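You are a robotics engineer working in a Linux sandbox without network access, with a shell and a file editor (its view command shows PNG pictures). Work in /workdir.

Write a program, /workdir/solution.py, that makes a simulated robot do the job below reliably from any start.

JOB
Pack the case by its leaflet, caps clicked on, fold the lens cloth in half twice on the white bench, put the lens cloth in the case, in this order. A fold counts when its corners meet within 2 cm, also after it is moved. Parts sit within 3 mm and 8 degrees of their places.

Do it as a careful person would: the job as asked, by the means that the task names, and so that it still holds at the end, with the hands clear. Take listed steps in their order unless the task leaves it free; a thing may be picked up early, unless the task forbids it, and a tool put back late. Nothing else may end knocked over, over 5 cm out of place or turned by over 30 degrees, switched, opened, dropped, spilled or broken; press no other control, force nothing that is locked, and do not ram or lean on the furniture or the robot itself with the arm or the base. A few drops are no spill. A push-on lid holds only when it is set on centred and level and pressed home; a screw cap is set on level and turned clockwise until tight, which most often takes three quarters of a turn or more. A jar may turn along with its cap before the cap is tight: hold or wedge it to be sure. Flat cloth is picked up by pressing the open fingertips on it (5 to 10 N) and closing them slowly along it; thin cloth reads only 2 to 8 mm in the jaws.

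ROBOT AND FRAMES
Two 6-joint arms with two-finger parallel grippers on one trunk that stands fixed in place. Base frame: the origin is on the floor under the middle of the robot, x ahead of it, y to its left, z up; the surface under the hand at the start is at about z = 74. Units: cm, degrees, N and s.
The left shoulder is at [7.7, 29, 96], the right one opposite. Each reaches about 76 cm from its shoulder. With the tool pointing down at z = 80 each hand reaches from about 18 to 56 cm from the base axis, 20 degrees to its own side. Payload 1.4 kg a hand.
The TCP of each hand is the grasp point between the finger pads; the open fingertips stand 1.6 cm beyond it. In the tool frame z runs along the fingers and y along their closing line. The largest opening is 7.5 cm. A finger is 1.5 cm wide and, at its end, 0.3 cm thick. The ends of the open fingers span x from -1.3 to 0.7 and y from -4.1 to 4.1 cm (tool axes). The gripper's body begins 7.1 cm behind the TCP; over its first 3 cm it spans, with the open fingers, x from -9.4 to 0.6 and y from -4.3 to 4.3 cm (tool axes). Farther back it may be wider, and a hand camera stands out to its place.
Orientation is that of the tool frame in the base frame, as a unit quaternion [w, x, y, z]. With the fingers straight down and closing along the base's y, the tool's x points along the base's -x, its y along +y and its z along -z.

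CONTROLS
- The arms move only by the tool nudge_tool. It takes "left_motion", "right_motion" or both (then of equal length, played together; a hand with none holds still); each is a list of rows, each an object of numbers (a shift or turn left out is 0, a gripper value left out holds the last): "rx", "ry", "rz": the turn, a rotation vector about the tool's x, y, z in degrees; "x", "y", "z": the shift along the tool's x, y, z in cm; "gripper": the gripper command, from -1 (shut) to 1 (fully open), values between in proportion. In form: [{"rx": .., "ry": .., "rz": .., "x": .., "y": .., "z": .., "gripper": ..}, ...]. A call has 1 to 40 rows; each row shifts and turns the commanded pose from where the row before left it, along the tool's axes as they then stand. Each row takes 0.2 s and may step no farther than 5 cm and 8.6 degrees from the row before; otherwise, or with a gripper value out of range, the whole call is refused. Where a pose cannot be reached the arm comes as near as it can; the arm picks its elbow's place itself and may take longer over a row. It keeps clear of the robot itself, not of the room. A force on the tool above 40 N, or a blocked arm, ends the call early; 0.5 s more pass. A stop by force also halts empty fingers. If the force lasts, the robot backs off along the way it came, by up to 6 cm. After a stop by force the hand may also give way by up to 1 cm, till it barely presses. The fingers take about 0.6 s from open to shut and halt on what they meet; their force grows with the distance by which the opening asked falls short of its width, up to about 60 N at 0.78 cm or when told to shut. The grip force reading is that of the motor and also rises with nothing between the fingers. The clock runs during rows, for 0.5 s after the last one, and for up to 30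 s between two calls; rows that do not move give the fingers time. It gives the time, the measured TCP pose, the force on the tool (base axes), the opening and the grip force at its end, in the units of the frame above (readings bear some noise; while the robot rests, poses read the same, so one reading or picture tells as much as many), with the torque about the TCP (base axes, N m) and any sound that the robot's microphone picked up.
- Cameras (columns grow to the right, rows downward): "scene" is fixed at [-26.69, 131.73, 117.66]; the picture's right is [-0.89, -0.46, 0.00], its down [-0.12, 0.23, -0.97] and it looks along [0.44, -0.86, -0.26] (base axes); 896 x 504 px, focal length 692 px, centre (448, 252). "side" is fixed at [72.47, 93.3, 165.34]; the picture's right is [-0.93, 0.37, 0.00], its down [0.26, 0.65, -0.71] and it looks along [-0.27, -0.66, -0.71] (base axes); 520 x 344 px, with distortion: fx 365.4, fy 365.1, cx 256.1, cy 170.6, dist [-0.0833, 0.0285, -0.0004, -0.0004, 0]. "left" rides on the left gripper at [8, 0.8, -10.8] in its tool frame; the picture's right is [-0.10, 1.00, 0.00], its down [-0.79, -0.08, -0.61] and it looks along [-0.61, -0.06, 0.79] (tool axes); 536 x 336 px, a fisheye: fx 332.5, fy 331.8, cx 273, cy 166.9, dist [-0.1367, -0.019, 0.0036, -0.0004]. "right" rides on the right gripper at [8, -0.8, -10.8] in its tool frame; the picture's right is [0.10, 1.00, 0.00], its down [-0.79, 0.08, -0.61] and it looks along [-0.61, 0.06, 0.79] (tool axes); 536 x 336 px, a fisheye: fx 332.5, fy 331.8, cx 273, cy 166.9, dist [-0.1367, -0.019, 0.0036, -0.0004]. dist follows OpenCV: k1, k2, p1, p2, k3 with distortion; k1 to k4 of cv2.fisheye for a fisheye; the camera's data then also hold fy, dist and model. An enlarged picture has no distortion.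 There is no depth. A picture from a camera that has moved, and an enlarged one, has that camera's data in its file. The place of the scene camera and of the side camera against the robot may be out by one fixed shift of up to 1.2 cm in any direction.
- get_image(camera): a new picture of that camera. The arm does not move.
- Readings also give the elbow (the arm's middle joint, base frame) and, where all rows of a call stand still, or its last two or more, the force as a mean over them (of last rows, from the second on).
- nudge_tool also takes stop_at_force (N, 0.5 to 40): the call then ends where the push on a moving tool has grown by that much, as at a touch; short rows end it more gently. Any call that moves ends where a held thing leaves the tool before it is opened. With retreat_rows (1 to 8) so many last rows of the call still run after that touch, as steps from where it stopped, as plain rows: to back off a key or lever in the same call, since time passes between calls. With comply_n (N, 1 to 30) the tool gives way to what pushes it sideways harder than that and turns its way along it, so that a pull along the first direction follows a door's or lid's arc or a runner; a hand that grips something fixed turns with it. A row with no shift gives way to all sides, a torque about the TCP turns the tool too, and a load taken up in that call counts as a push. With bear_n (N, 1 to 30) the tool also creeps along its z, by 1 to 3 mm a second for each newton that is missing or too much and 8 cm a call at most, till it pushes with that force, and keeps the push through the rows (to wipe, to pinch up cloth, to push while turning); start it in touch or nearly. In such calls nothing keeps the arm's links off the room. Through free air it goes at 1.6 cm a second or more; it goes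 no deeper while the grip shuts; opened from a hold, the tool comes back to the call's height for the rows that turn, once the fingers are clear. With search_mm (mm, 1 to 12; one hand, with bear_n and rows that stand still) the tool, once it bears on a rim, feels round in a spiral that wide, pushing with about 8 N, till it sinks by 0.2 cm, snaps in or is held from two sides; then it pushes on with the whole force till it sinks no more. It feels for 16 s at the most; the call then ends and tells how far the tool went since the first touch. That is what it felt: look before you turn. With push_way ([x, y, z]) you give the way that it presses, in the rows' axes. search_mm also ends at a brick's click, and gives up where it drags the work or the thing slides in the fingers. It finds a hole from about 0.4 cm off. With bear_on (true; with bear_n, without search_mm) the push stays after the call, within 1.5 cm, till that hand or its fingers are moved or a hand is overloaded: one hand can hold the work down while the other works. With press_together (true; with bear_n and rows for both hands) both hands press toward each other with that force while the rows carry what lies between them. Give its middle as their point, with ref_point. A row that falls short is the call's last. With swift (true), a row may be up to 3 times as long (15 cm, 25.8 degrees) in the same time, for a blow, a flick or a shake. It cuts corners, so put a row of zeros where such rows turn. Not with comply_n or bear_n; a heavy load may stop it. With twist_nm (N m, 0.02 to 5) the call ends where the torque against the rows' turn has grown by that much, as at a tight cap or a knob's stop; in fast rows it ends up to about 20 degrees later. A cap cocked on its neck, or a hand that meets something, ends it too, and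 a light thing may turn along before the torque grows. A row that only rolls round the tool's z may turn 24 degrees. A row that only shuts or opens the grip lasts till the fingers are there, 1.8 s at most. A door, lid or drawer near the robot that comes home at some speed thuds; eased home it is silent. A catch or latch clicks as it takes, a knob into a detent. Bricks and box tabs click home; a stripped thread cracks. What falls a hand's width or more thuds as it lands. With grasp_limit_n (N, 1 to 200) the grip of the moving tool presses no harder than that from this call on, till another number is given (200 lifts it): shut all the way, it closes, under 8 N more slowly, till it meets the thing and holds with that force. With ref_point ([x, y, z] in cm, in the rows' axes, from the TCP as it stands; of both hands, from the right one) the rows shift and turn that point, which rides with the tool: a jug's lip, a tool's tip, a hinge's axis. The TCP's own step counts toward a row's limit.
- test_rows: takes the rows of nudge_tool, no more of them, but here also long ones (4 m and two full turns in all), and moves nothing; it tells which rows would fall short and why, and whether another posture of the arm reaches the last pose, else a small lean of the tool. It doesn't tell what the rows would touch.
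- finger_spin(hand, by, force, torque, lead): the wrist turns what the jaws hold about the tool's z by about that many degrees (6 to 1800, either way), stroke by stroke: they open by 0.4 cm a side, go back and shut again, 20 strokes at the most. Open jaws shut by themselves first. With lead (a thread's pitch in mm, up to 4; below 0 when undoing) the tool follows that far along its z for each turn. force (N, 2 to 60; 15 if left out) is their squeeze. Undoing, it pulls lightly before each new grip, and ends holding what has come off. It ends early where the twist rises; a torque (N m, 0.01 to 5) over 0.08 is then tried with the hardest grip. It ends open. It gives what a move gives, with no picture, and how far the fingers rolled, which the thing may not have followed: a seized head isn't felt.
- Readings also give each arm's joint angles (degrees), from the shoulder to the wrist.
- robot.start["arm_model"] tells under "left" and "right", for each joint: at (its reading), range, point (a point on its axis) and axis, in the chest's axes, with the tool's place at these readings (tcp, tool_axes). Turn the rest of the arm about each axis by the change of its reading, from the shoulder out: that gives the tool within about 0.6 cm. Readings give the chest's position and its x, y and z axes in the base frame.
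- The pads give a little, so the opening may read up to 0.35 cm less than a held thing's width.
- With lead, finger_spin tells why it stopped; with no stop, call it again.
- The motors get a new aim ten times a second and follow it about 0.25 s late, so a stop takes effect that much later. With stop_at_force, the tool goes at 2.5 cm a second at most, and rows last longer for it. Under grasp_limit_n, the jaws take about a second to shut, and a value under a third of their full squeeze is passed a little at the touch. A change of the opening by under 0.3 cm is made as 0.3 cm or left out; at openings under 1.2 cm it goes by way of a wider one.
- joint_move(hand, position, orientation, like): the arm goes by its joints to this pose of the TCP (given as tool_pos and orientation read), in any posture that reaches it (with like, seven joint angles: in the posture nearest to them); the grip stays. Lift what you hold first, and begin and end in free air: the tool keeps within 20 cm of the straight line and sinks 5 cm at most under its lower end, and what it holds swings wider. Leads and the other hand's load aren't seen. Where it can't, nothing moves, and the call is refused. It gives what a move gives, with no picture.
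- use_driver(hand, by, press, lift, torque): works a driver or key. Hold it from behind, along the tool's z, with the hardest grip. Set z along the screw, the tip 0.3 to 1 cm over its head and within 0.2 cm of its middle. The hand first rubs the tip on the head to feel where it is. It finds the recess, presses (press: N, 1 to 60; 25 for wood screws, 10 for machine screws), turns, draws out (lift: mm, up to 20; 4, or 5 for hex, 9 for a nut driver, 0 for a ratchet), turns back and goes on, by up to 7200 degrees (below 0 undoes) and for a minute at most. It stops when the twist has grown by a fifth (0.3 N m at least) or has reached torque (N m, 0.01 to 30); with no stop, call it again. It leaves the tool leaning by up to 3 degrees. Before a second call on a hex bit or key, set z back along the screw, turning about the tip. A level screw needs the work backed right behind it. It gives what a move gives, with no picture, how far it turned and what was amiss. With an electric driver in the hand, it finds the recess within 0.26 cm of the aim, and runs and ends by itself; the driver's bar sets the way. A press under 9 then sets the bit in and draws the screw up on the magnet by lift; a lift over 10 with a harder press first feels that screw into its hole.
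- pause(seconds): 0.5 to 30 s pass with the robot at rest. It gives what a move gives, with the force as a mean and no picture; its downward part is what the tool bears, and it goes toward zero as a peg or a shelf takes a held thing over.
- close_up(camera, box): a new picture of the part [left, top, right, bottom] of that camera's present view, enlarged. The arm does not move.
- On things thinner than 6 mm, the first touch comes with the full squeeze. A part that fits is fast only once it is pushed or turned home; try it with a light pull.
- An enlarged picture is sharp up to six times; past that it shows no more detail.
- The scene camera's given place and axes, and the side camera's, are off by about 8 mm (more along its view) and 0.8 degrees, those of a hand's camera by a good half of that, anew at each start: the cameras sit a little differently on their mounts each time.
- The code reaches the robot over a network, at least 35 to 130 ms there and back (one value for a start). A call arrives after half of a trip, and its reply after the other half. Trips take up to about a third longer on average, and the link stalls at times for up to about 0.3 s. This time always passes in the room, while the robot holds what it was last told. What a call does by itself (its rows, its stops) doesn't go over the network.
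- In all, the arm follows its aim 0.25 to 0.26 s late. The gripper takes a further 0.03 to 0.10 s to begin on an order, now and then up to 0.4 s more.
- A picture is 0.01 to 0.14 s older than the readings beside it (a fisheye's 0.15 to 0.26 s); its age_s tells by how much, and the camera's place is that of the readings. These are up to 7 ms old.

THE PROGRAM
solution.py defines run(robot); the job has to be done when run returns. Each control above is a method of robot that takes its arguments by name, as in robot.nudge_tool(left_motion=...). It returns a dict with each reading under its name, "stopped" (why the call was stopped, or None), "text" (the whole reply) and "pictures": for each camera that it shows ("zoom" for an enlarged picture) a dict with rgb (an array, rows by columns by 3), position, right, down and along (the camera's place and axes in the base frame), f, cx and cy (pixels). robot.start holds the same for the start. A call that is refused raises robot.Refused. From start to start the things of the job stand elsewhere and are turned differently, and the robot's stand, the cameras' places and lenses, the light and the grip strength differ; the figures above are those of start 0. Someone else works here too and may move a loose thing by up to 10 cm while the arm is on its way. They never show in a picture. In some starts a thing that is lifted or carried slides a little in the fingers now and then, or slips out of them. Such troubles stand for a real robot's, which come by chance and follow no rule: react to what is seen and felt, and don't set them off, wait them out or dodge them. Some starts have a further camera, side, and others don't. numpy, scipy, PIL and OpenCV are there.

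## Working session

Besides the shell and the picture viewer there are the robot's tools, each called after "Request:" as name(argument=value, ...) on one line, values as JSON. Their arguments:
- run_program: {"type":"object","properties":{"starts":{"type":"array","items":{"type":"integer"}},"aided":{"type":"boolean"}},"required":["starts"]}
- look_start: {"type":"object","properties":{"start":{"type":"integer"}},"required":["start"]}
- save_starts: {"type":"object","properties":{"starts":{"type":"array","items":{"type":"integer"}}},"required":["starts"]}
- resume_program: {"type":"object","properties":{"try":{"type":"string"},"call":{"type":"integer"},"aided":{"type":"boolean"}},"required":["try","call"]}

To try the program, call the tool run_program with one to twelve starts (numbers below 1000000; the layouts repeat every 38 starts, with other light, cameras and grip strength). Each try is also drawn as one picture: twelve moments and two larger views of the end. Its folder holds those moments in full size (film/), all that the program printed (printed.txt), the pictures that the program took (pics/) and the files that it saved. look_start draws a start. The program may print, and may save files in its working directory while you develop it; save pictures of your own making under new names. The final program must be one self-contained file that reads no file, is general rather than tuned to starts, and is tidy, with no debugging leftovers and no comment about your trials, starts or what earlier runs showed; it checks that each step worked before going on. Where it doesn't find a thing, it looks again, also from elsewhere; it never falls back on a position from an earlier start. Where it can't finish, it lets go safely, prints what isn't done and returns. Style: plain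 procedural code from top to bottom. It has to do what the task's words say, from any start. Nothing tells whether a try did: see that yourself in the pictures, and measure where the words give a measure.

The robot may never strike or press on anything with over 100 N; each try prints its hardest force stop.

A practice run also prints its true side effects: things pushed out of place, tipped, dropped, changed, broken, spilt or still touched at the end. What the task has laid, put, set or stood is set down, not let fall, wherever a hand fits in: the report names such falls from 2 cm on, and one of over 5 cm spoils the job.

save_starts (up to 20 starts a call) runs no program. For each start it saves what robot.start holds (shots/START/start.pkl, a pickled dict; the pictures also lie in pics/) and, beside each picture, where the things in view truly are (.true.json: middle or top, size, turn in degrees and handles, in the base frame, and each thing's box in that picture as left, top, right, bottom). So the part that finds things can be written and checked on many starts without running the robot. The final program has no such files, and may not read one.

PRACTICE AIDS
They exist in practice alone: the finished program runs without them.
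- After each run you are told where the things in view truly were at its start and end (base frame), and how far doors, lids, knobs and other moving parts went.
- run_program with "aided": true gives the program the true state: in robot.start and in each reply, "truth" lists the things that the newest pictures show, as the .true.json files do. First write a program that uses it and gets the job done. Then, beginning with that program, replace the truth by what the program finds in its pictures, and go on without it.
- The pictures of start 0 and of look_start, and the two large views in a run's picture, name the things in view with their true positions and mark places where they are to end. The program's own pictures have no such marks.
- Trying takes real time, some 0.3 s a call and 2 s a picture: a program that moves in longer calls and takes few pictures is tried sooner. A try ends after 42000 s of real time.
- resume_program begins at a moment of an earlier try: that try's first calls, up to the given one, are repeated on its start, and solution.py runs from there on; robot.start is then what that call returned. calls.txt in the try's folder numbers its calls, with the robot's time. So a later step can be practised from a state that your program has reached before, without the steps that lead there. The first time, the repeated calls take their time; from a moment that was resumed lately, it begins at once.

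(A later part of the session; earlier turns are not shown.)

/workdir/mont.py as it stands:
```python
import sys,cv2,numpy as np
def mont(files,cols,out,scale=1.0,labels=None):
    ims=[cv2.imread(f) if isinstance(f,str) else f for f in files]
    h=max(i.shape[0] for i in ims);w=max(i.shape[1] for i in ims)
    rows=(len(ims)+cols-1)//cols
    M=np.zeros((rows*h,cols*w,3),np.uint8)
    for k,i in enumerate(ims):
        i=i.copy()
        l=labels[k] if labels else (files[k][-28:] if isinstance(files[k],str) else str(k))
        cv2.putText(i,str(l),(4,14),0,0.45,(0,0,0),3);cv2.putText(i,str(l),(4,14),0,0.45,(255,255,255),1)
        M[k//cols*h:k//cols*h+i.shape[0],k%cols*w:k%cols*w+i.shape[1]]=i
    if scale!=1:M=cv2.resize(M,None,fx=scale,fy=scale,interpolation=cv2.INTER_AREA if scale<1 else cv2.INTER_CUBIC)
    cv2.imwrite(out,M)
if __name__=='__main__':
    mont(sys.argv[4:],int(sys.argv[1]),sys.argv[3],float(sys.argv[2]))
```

View /workdir/v/a.png

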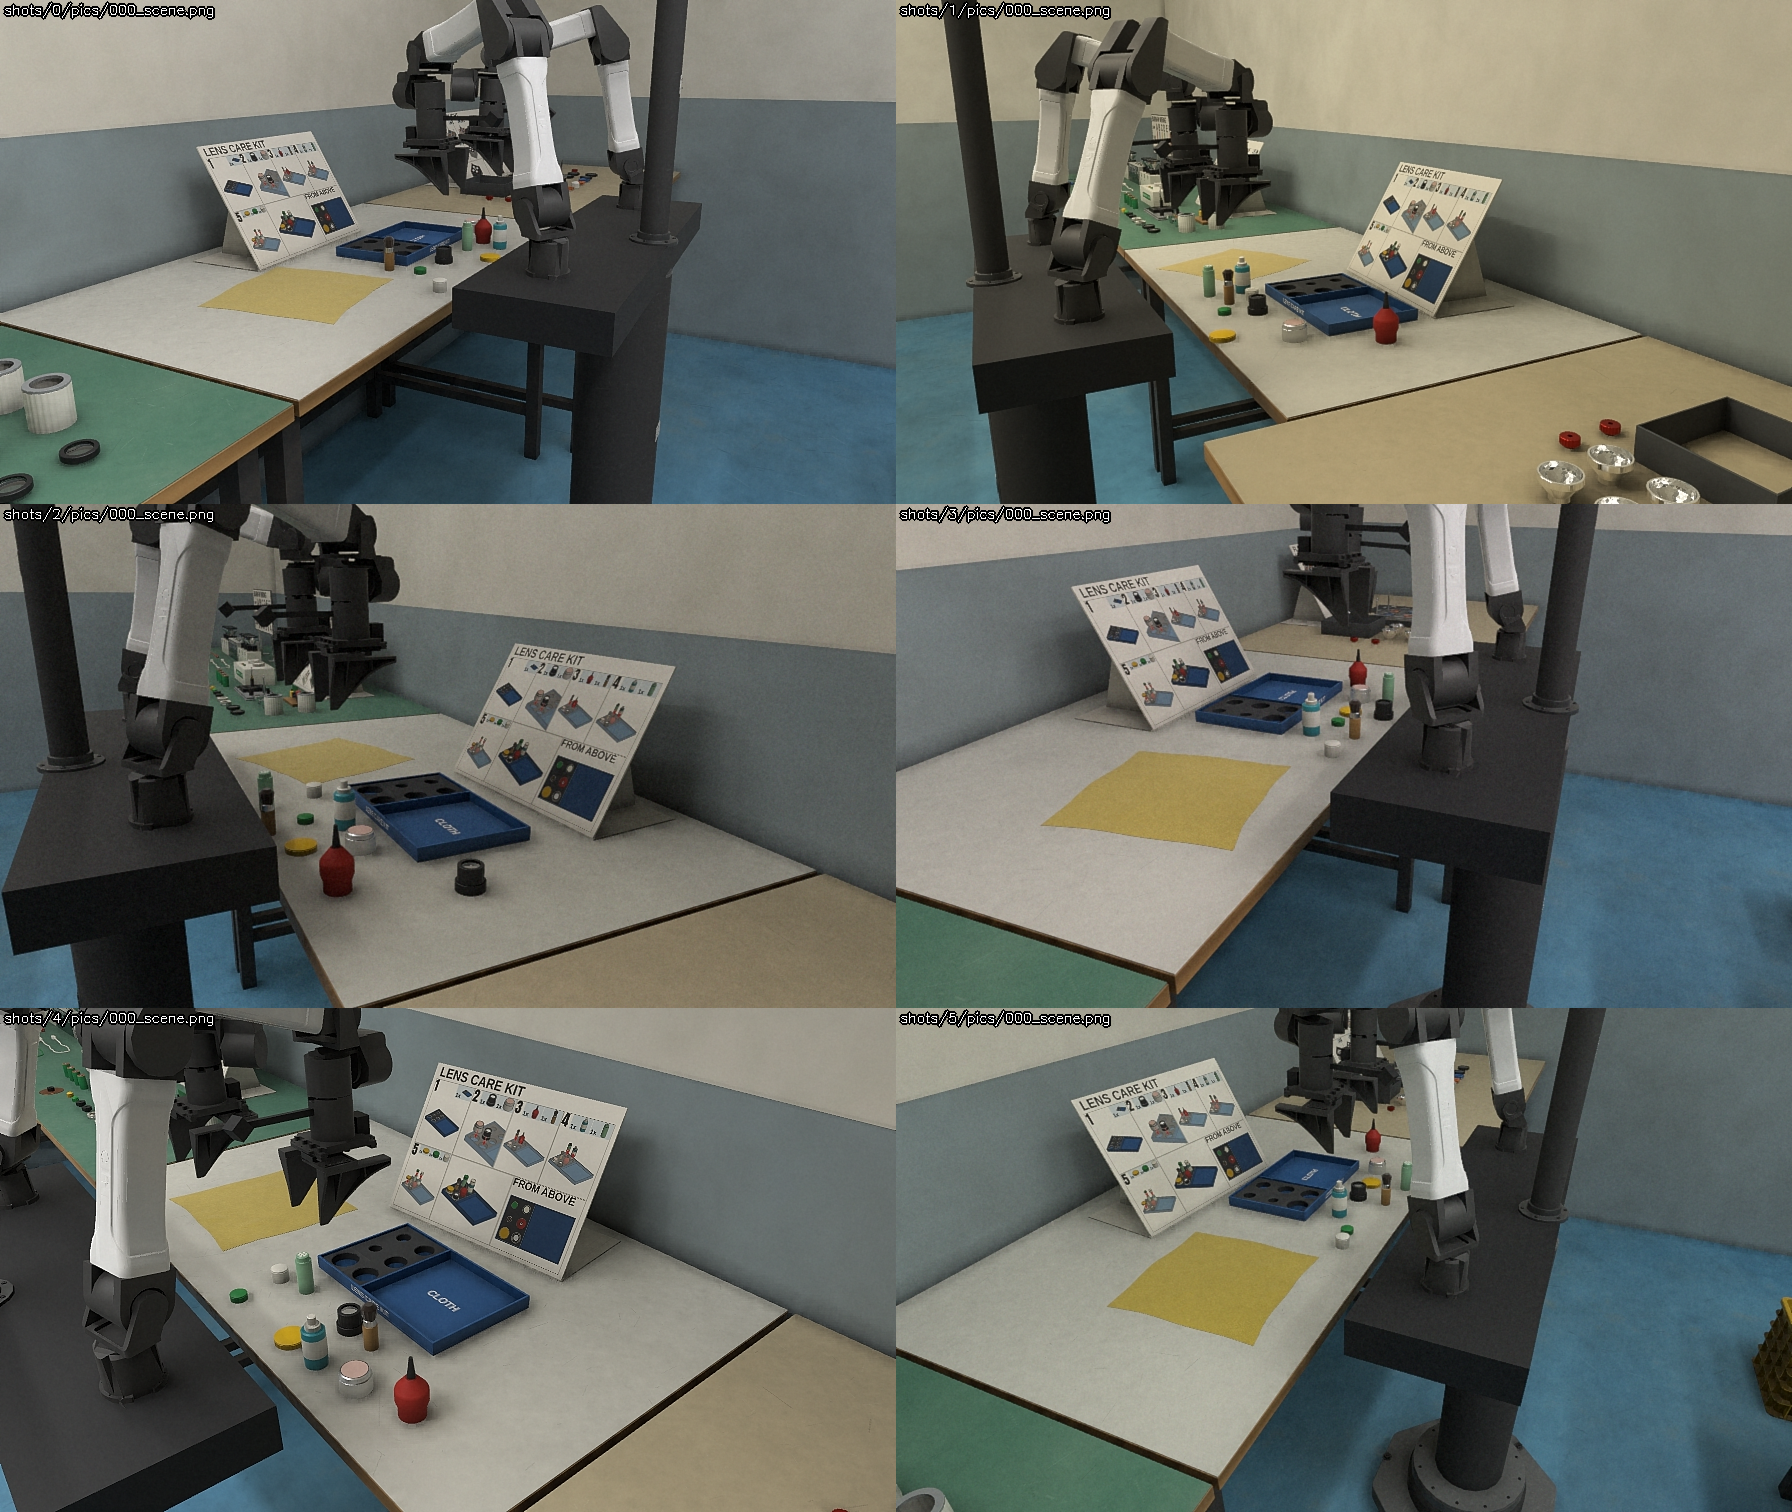

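```bash
cd /workdir; cat > lay.py <<'E'
import json,glob,pickle,cv2,numpy as np
from mont import mont
def truth(s):
    T={}
    for c in ['scene','right','left','side']:
        try:
            for t in json.load(open(f'shots/{s}/pics/000_{c}.true.json'))['things']: T[t['name']]=t
        except Exception as e: pass
    return T
COL={'polish tin':(180,180,255),'eye loupe':(0,0,0),'lens brush':(30,80,140),'dust blower':(0,0,220),'swab tube':(140,220,140),'lens cleaner':(200,180,0),'cleaner cap':(150,150,150),'swab cap':(0,150,0),'polish cap':(0,200,240)}
if __name__=='__main__':
    ims=[]
    for s in range(38):
        T=truth(s)
        im=np.full((240,390,3),255,np.uint8)
        P=lambda x,y:(int(195-y*3),int(260-x*3))
        for n,t in T.items():
            if n in COL: cv2.circle(im,P(*t['centre'][:2]),int(t['size'][0]*1.5),COL[n],-1)
        c=T['blue case']['centre'];cv2.rectangle(im,P(c[0]-9.7,c[1]-16.1),P(c[0]+9.7,c[1]+16.1),(200,0,0),1)
        cv2.polylines(im,[np.array([P(*p[:2]) for p in T['lens cloth']['corners']])],True,(0,180,220),1)
        c=T['white bench']['top'];cv2.rectangle(im,P(c[0]-34,c[1]-59.5),P(c[0]+34,c[1]+59.5),(100,100,100),1)
        if 'leaflet' in T:
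            c=T['leaflet']['centre'];cv2.rectangle(im,P(c[0]-9.6,c[1]-21),P(c[0]+9.6,c[1]+21),(100,0,100),1)
        for y in (29,-29): cv2.circle(im,P(7.7,y),4,(0,0,0),-1)
        cv2.rectangle(im,(0,0),(389,239),(0,0,0),1)
        ims.append(im)
        print(s,T['blue case']['centre'],T['blue case']['yaw'],T['white bench']['top'],T['white bench']['yaw'],T.get('leaflet',{}).get('centre'),T.get('leaflet',{}).get('yaw'),len(T),[n for n in COL if n not in T])
    mont(ims,5,'v/lay.png')
E
python3 lay.py
cat > solution.py <<'E'
import numpy as np, json
from PIL import Image
def run(robot):
    print(robot.start.get('truth'))
    r=robot.close_up(camera='scene',box=[380,50,640,290])
    print(r['text'])
    print({k:v for k,v in r['pictures']['zoom'].items() if k!='rgb'}, r['pictures']['zoom']['rgb'].shape)
    r=robot.close_up(camera='scene',box=[420,60,540,160])
    r=robot.close_up(camera='scene',box=[500,80,640,180])
    r=robot.close_up(camera='scene',box=[385,130,520,250])
    r=robot.close_up(camera='scene',box=[480,160,610,280])
    r=robot.close_up(camera='scene',box=[300,200,540,360])
    r=robot.close_up(camera='scene',box=[220,230,440,430])
    r=robot.close_up(camera='right',box=[100,0,436,200])
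    print(r['text'])
    print({k:v for k,v in r['pictures']['zoom'].items() if k!='rgb'}, r['pictures']['zoom']['rgb'].shape)
    r=robot.get_image(camera='right')
    print(r.keys(), r['text'])
E
```

```text
0 [58.0, -14.5, 75.2] -90.0 [64.0, 3.5, 74.0] -90.0 None None 13 []
1 [58.0, -9.5, 75.2] -90.0 [64.0, 8.5, 74.0] -90.0 None None 13 []
2 [48.0, -14.5, 75.2] -90.0 [54.0, 3.5, 74.0] -90.0 [74.6, -13.3, 87.3] -86.0 14 []
3 [53.0, -14.5, 75.2] -90.0 [59.0, 3.5, 74.0] -90.0 [76.4, -11.3, 87.3] -90.0 14 []
4 [53.0, -19.5, 75.2] -90.0 [59.0, -1.5, 74.0] -90.0 None None 13 []
5 [53.0, -14.5, 75.2] -90.0 [59.0, 3.5, 74.0] -90.0 None None 13 []
6 [63.0, -14.5, 75.2] -90.0 [69.0, 3.5, 74.0] -90.0 None None 13 []
7 [58.0, -29.5, 75.2] -90.0 [64.0, -11.5, 74.0] -90.0 None None 13 []
8 [58.0, -9.5, 75.2] -90.0 [64.0, 8.5, 74.0] -90.0 None None 13 []
9 [58.0, -19.5, 75.2] -90.0 [64.0, -1.5, 74.0] -90.0 None None 13 []
10 [63.0, -9.5, 75.2] -90.0 [69.0, 8.5, 74.0] -90.0 None None 13 []
11 [53.0, -24.5, 75.2] -90.0 [59.0, -6.5, 74.0] -90.0 None None 13 []
12 [58.0, -14.5, 75.2] -90.0 [64.0, 3.5, 74.0] -90.0 None None 13 []
13 [58.0, -9.5, 75.2] -90.0 [64.0, 8.5, 74.0] -90.0 None None 13 []
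14 [63.0, -14.5, 75.2] -90.0 [69.0, 3.5, 74.0] -90.0 None None 13 []
15 [58.0, -19.5, 75.2] -90.0 [64.0, -1.5, 74.0] -90.0 None None 13 []
16 [53.0, -24.5, 75.2] -90.0 [59.0, -6.5, 74.0] -90.0 None None 13 []
17 [48.0, -14.5, 75.2] -90.0 [54.0, 3.5, 74.0] -90.0 [71.1, -16.2, 87.3] -87.0 14 []
18 [58.0, -19.5, 75.2] -90.0 [64.0, -1.5, 74.0] -90.0 None None 13 []
19 [48.0, -19.5, 75.2] -90.0 [54.0, -1.5, 74.0] -90.0 None None 13 []
20 [53.0, -19.5, 75.2] -90.0 [59.0, -1.5, 74.0] -90.0 None None 13 []
21 [48.0, -19.5, 75.2] -90.0 [54.0, -1.5, 74.0] -90.0 None None 13 []
22 [53.0, -24.5, 75.2] -90.0 [59.0, -6.5, 74.0] -90.0 None None 13 []
23 [58.0, -14.5, 75.2] -90.0 [64.0, 3.5, 74.0] -90.0 None None 13 []
24 [53.0, -9.5, 75.2] -90.0 [59.0, 8.5, 74.0] -90.0 None None 13 []
25 [63.0, -14.5, 75.2] -90.0 [69.0, 3.5, 74.0] -90.0 None None 13 []
26 [48.0, -29.5, 75.2] -90.0 [54.0, -11.5, 74.0] -90.0 None None 13 []
27 [53.0, -9.5, 75.2] -90.0 [59.0, 8.5, 74.0] -90.0 None None 13 []
28 [48.0, -24.5, 75.2] -90.0 [54.0, -6.5, 74.0] -90.0 None None 13 []
29 [48.0, -9.5, 75.2] -90.0 [54.0, 8.5, 74.0] -90.0 [72.2, -1.8, 87.3] -88.0 14 []
30 [53.0, -24.5, 75.2] -90.0 [59.0, -6.5, 74.0] -90.0 None None 13 []
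31 [63.0, -29.5, 75.2] -90.0 [69.0, -11.5, 74.0] -90.0 None None 13 []
32 [63.0, -14.5, 75.2] -90.0 [69.0, 3.5, 74.0] -90.0 None None 13 []
33 [58.0, -24.5, 75.2] -90.0 [64.0, -6.5, 74.0] -90.0 None None 13 []
34 [58.0, -19.5, 75.2] -90.0 [64.0, -1.5, 74.0] -90.0 None None 13 []
35 [53.0, -19.5, 75.2] -90.0 [59.0, -1.5, 74.0] -90.0 None None 13 []
36 [53.0, -19.5, 75.2] -90.0 [59.0, -1.5, 74.0] -90.0 None None 13 []
37 [48.0, -24.5, 75.2] -90.0 [54.0, -6.5, 74.0] -90.0 None None 13 []
```

Request:
run_program(starts=[4], aided=true)

```text
start 4: the program ran to its end; ended at 1 s after 9 calls; force stops 0; side effects: none; picture: runs/003_start4/film.png
truly, at the start (base frame, cm): polish tin middle [31.2, -34.3, 75.6], turned -82.0 degrees; eye loupe middle [37.9, -22.4, 75.8], turned -93.0 degrees; lens brush middle [37.7, -28.2, 77.8], turned 51.0 degrees; dust blower middle [34.0, -43.2, 78.6], turned 106.0 degrees; swab tube middle [38.0, -8.8, 77.5], turned -84.0 degrees; lens cleaner middle [29.7, -26.4, 78.1], turned -116.0 degrees; cleaner cap middle [36.3, -3.0, 75.3], turned 171.0 degrees; swab cap middle [28.4, -4.0, 74.7], turned -64.0 degrees; polish cap middle [29.4, -19.3, 74.6], turned -78.0 degrees; lens cloth middle [47.6, 25.7, 74.0], its own corners [[33.2, 40.5, 74.1], [32.8, 12.4, 74.1], [61.1, 11.4, 74.1], [61.6, 39.5, 74.1]], 100% lying open; white bench top [59.0, -1.5, 74.0], turned -90.0 degrees; case top [53.0, -25.9, 74.5], turned -90.0 degrees; blue case middle [53.0, -19.5, 75.2], turned -90.0 degrees
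truly, at the end (base frame, cm): polish tin middle [31.2, -34.3, 75.6], turned -82.0 degrees; eye loupe middle [37.9, -22.4, 75.8], turned -93.0 degrees; lens brush middle [37.7, -28.2, 77.8], turned 51.0 degrees; dust blower middle [34.0, -43.2, 78.6], turned 106.0 degrees; swab tube middle [38.0, -8.8, 77.5], turned -84.0 degrees; lens cleaner middle [29.7, -26.4, 78.1], turned -116.0 degrees; cleaner cap middle [36.3, -3.0, 75.3], turned 171.0 degrees; swab cap middle [28.4, -4.0, 74.7], turned -64.0 degrees; polish cap middle [29.4, -19.3, 74.6], turned -78.0 degrees; lens cloth middle [47.6, 25.7, 74.0], its own corners [[33.2, 40.5, 74.1], [32.8, 12.4, 74.1], [61.1, 11.4, 74.1], [61.6, 39.5, 74.1]], 100% lying open; white bench top [59.0, -1.5, 74.0], turned -90.0 degrees; case top [53.0, -25.9, 74.5], turned -90.0 degrees; blue case middle [53.0, -19.5, 75.2], turned -90.0 degrees
[{'name': 'polish tin', 'centre': [31.2, -34.3, 75.6], 'size': [4.6, 4.6, 3.2], 'yaw': -82.0, 'tilt': 0, 'foot_top_z': [74.0, 77.2]}, {'name': 'eye loupe', 'centre': [37.9, -22.4, 75.8], 'size': [4.2, 4.2, 3.6], 'yaw': -93.0, 'tilt': 0, 'foot_top_z': [74.0, 77.6]}, {'name': 'lens brush', 'centre': [37.7, -28.2, 77.8], 'size': [2.3, 2.3, 7.6], 'yaw': 51.0, 'tilt': 0, 'foot_top_z': [74.0, 81.6]}, {'name': 'dust blower', 'centre': [34.0, -43.2, 78.6], 'size': [4.5, 4.5, 9.2], 'yaw': 106.0, 'tilt': 0, 'foot_top_z': [74.0, 83.2]}, {'name': 'swab tube', 'centre': [38.0, -8.8, 77.5], 'size': [2.6, 2.6, 6.9], 'yaw': -84.0, 'tilt': 0, 'foot_top_z': [74.0, 80.9]}, {'name': 'lens cleaner', 'centre': [29.7, -26.4, 78.1], 'size': [3.4, 3.4, 8.2], 'yaw': -116.0, 'tilt': 0, 'foot_top_z': [74.0, 82.2]}, {'name': 'cleaner cap', 'centre': [36.3, -3.0, 75.3], 'size': [2.9, 2.9, 2.6], 'yaw': 171.0, 'tilt':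 0, 'foot_top_z': [74.0, 76.6]}, {'name': 'swab cap', 'centre': [28.4, -4.0, 74.7], 'size': [2.8, 2.8, 1.4], 'yaw': -64.0, 'tilt': 0, 'foot_top_z': [74.0, 75.4]}, {'name': 'polish cap', 'centre': [29.4, -19.3, 74.6], 'size': [4.8, 4.8, 1.2], 'yaw': -78.0, 'tilt': 0, 'foot_top_z': [74.0, 75.2]}, {'name': 'lens cloth', 'centre': [47.6, 25.7, 74.0], 'corners': [[61.6, 39.5, 74.1], [33.2, 40.5, 74.1], [32.8, 12.4, 74.1], [61.1, 11.4, 74.1]], 'top_z': 74.2, 'own_corners': [[33.2, 40.5, 74.1], [32.8, 12.4, 74.1], [61.1, 11.4, 74.1], [61.6, 39.5, 74.1]], 'lies_open': 1.0}, {'name': 'white bench', 'top': [59.0, -1.5, 74.0], 'size': [119.0, 68.0], 'yaw': -90.0}, {'name': 'case', 'top': [53.0, -25.9, 74.5], 'size': [18.4, 18.4], 'yaw': -90.0}, {'name': 'blue case', 'centre': [53.0, -19.5, 75.2], 'size': [32.2, 19.4, 2.4], 'yaw': -90.0, 'tilt': 0, 'foot_top_z': [74.0, 76.4]}]
2.10 times; it has an f, cx and cy of its own
{'position': array([ -4.79, -96.5 , 136.46]), 'right': array([ 0.7859, -0.6184,  0.    ]), 'down': array([-0.3108, -0.395 , -0.8645]), 'along': array([ 0.5346,  0.6794, -0.5027]), 'f': 1454.0, 'cx': 317.8, 'cy': 424.2, 'age_s': 0.037} (504, 896, 3)
1.14 times; it has an f, cx and cy of its own
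{'position': array([ 25.41, -22.1 , 106.52]), 'right': array([-0.0987,  0.995 ,  0.0156]), 'down': array([0.7766, 0.0672, 0.6264]), 'along': array([ 0.6222,  0.0739, -0.7793]), 'f': 378.9, 'cx': 279.7, 'cy': 380.9, 'age_s': 0.174} (536, 536, 3)
dict_keys(['stopped', 'text', 'taken', 'truth', 'pictures']) taken
```

View /workdir/v/lay.png

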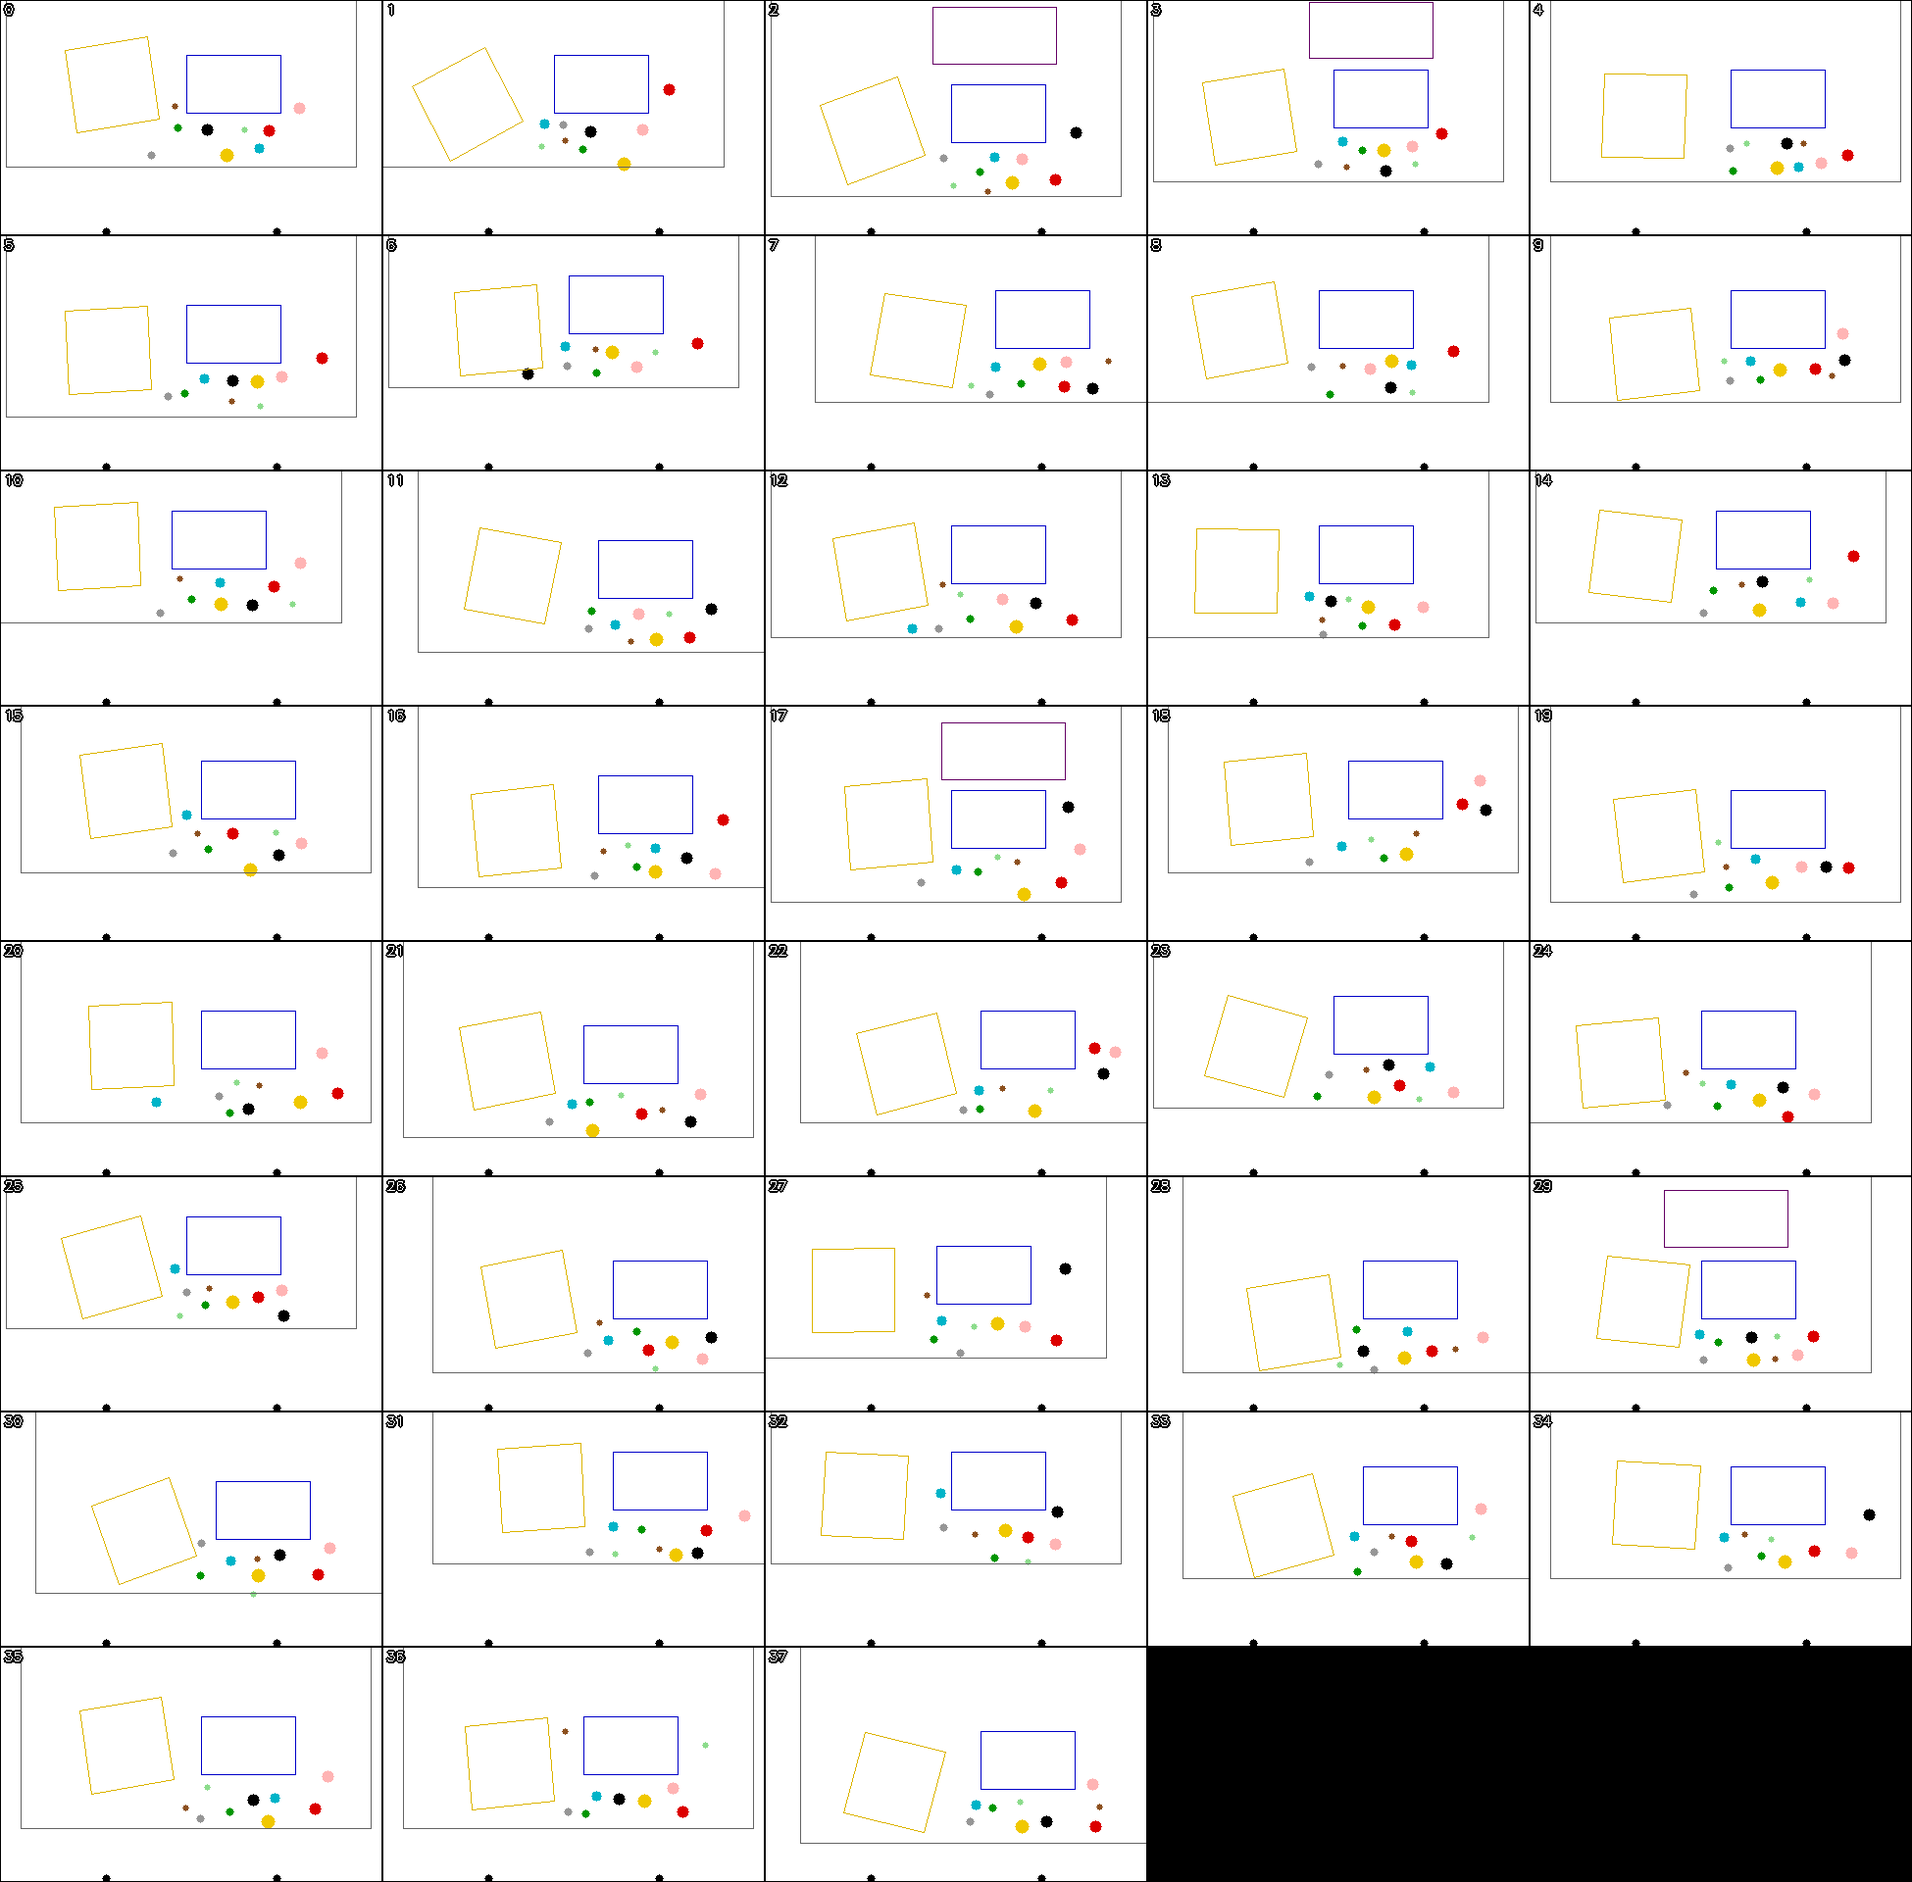

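```bash
cd /workdir; ls -R runs/003_start4; cat runs/003_start4/calls.txt; python3 mont.py 2 1 v/a.png runs/003_start4/pics/00[2-5]*zoom*.png;  python3 mont.py 2 1 v/b.png runs/003_start4/pics/00[1678]*zoom*.png
```

```text
runs/003_start4:
calls.txt
film
film.png
pics
printed.txt
solution.py

runs/003_start4/film:
00_0s.png
01_0s.png
02_0s.png
03_0s.png
04_0s.png
05_0s.png
06_1s.png
07_1s.png
08_1s.png
09_1s.png
10_1s.png
11_1s.png

runs/003_start4/pics:
000_left.json
000_left.png
000_right.json
000_right.png
000_scene.json
000_scene.png
000_side.json
000_side.png
001_zoom.json
001_zoom.png
002_zoom.json
002_zoom.png
003_zoom.json
003_zoom.png
004_zoom.json
004_zoom.png
005_zoom.json
005_zoom.png
006_zoom.json
006_zoom.png
007_zoom.json
007_zoom.png
008_zoom.json
008_zoom.png
009_right.json
009_right.png
1 0.1 s close_up
2 0.2 s close_up
3 0.3 s close_up
4 0.4 s close_up
5 0.5 s close_up
6 0.6 s close_up
7 0.7 s close_up
8 0.8 s close_up
9 0.9 s get_image
```

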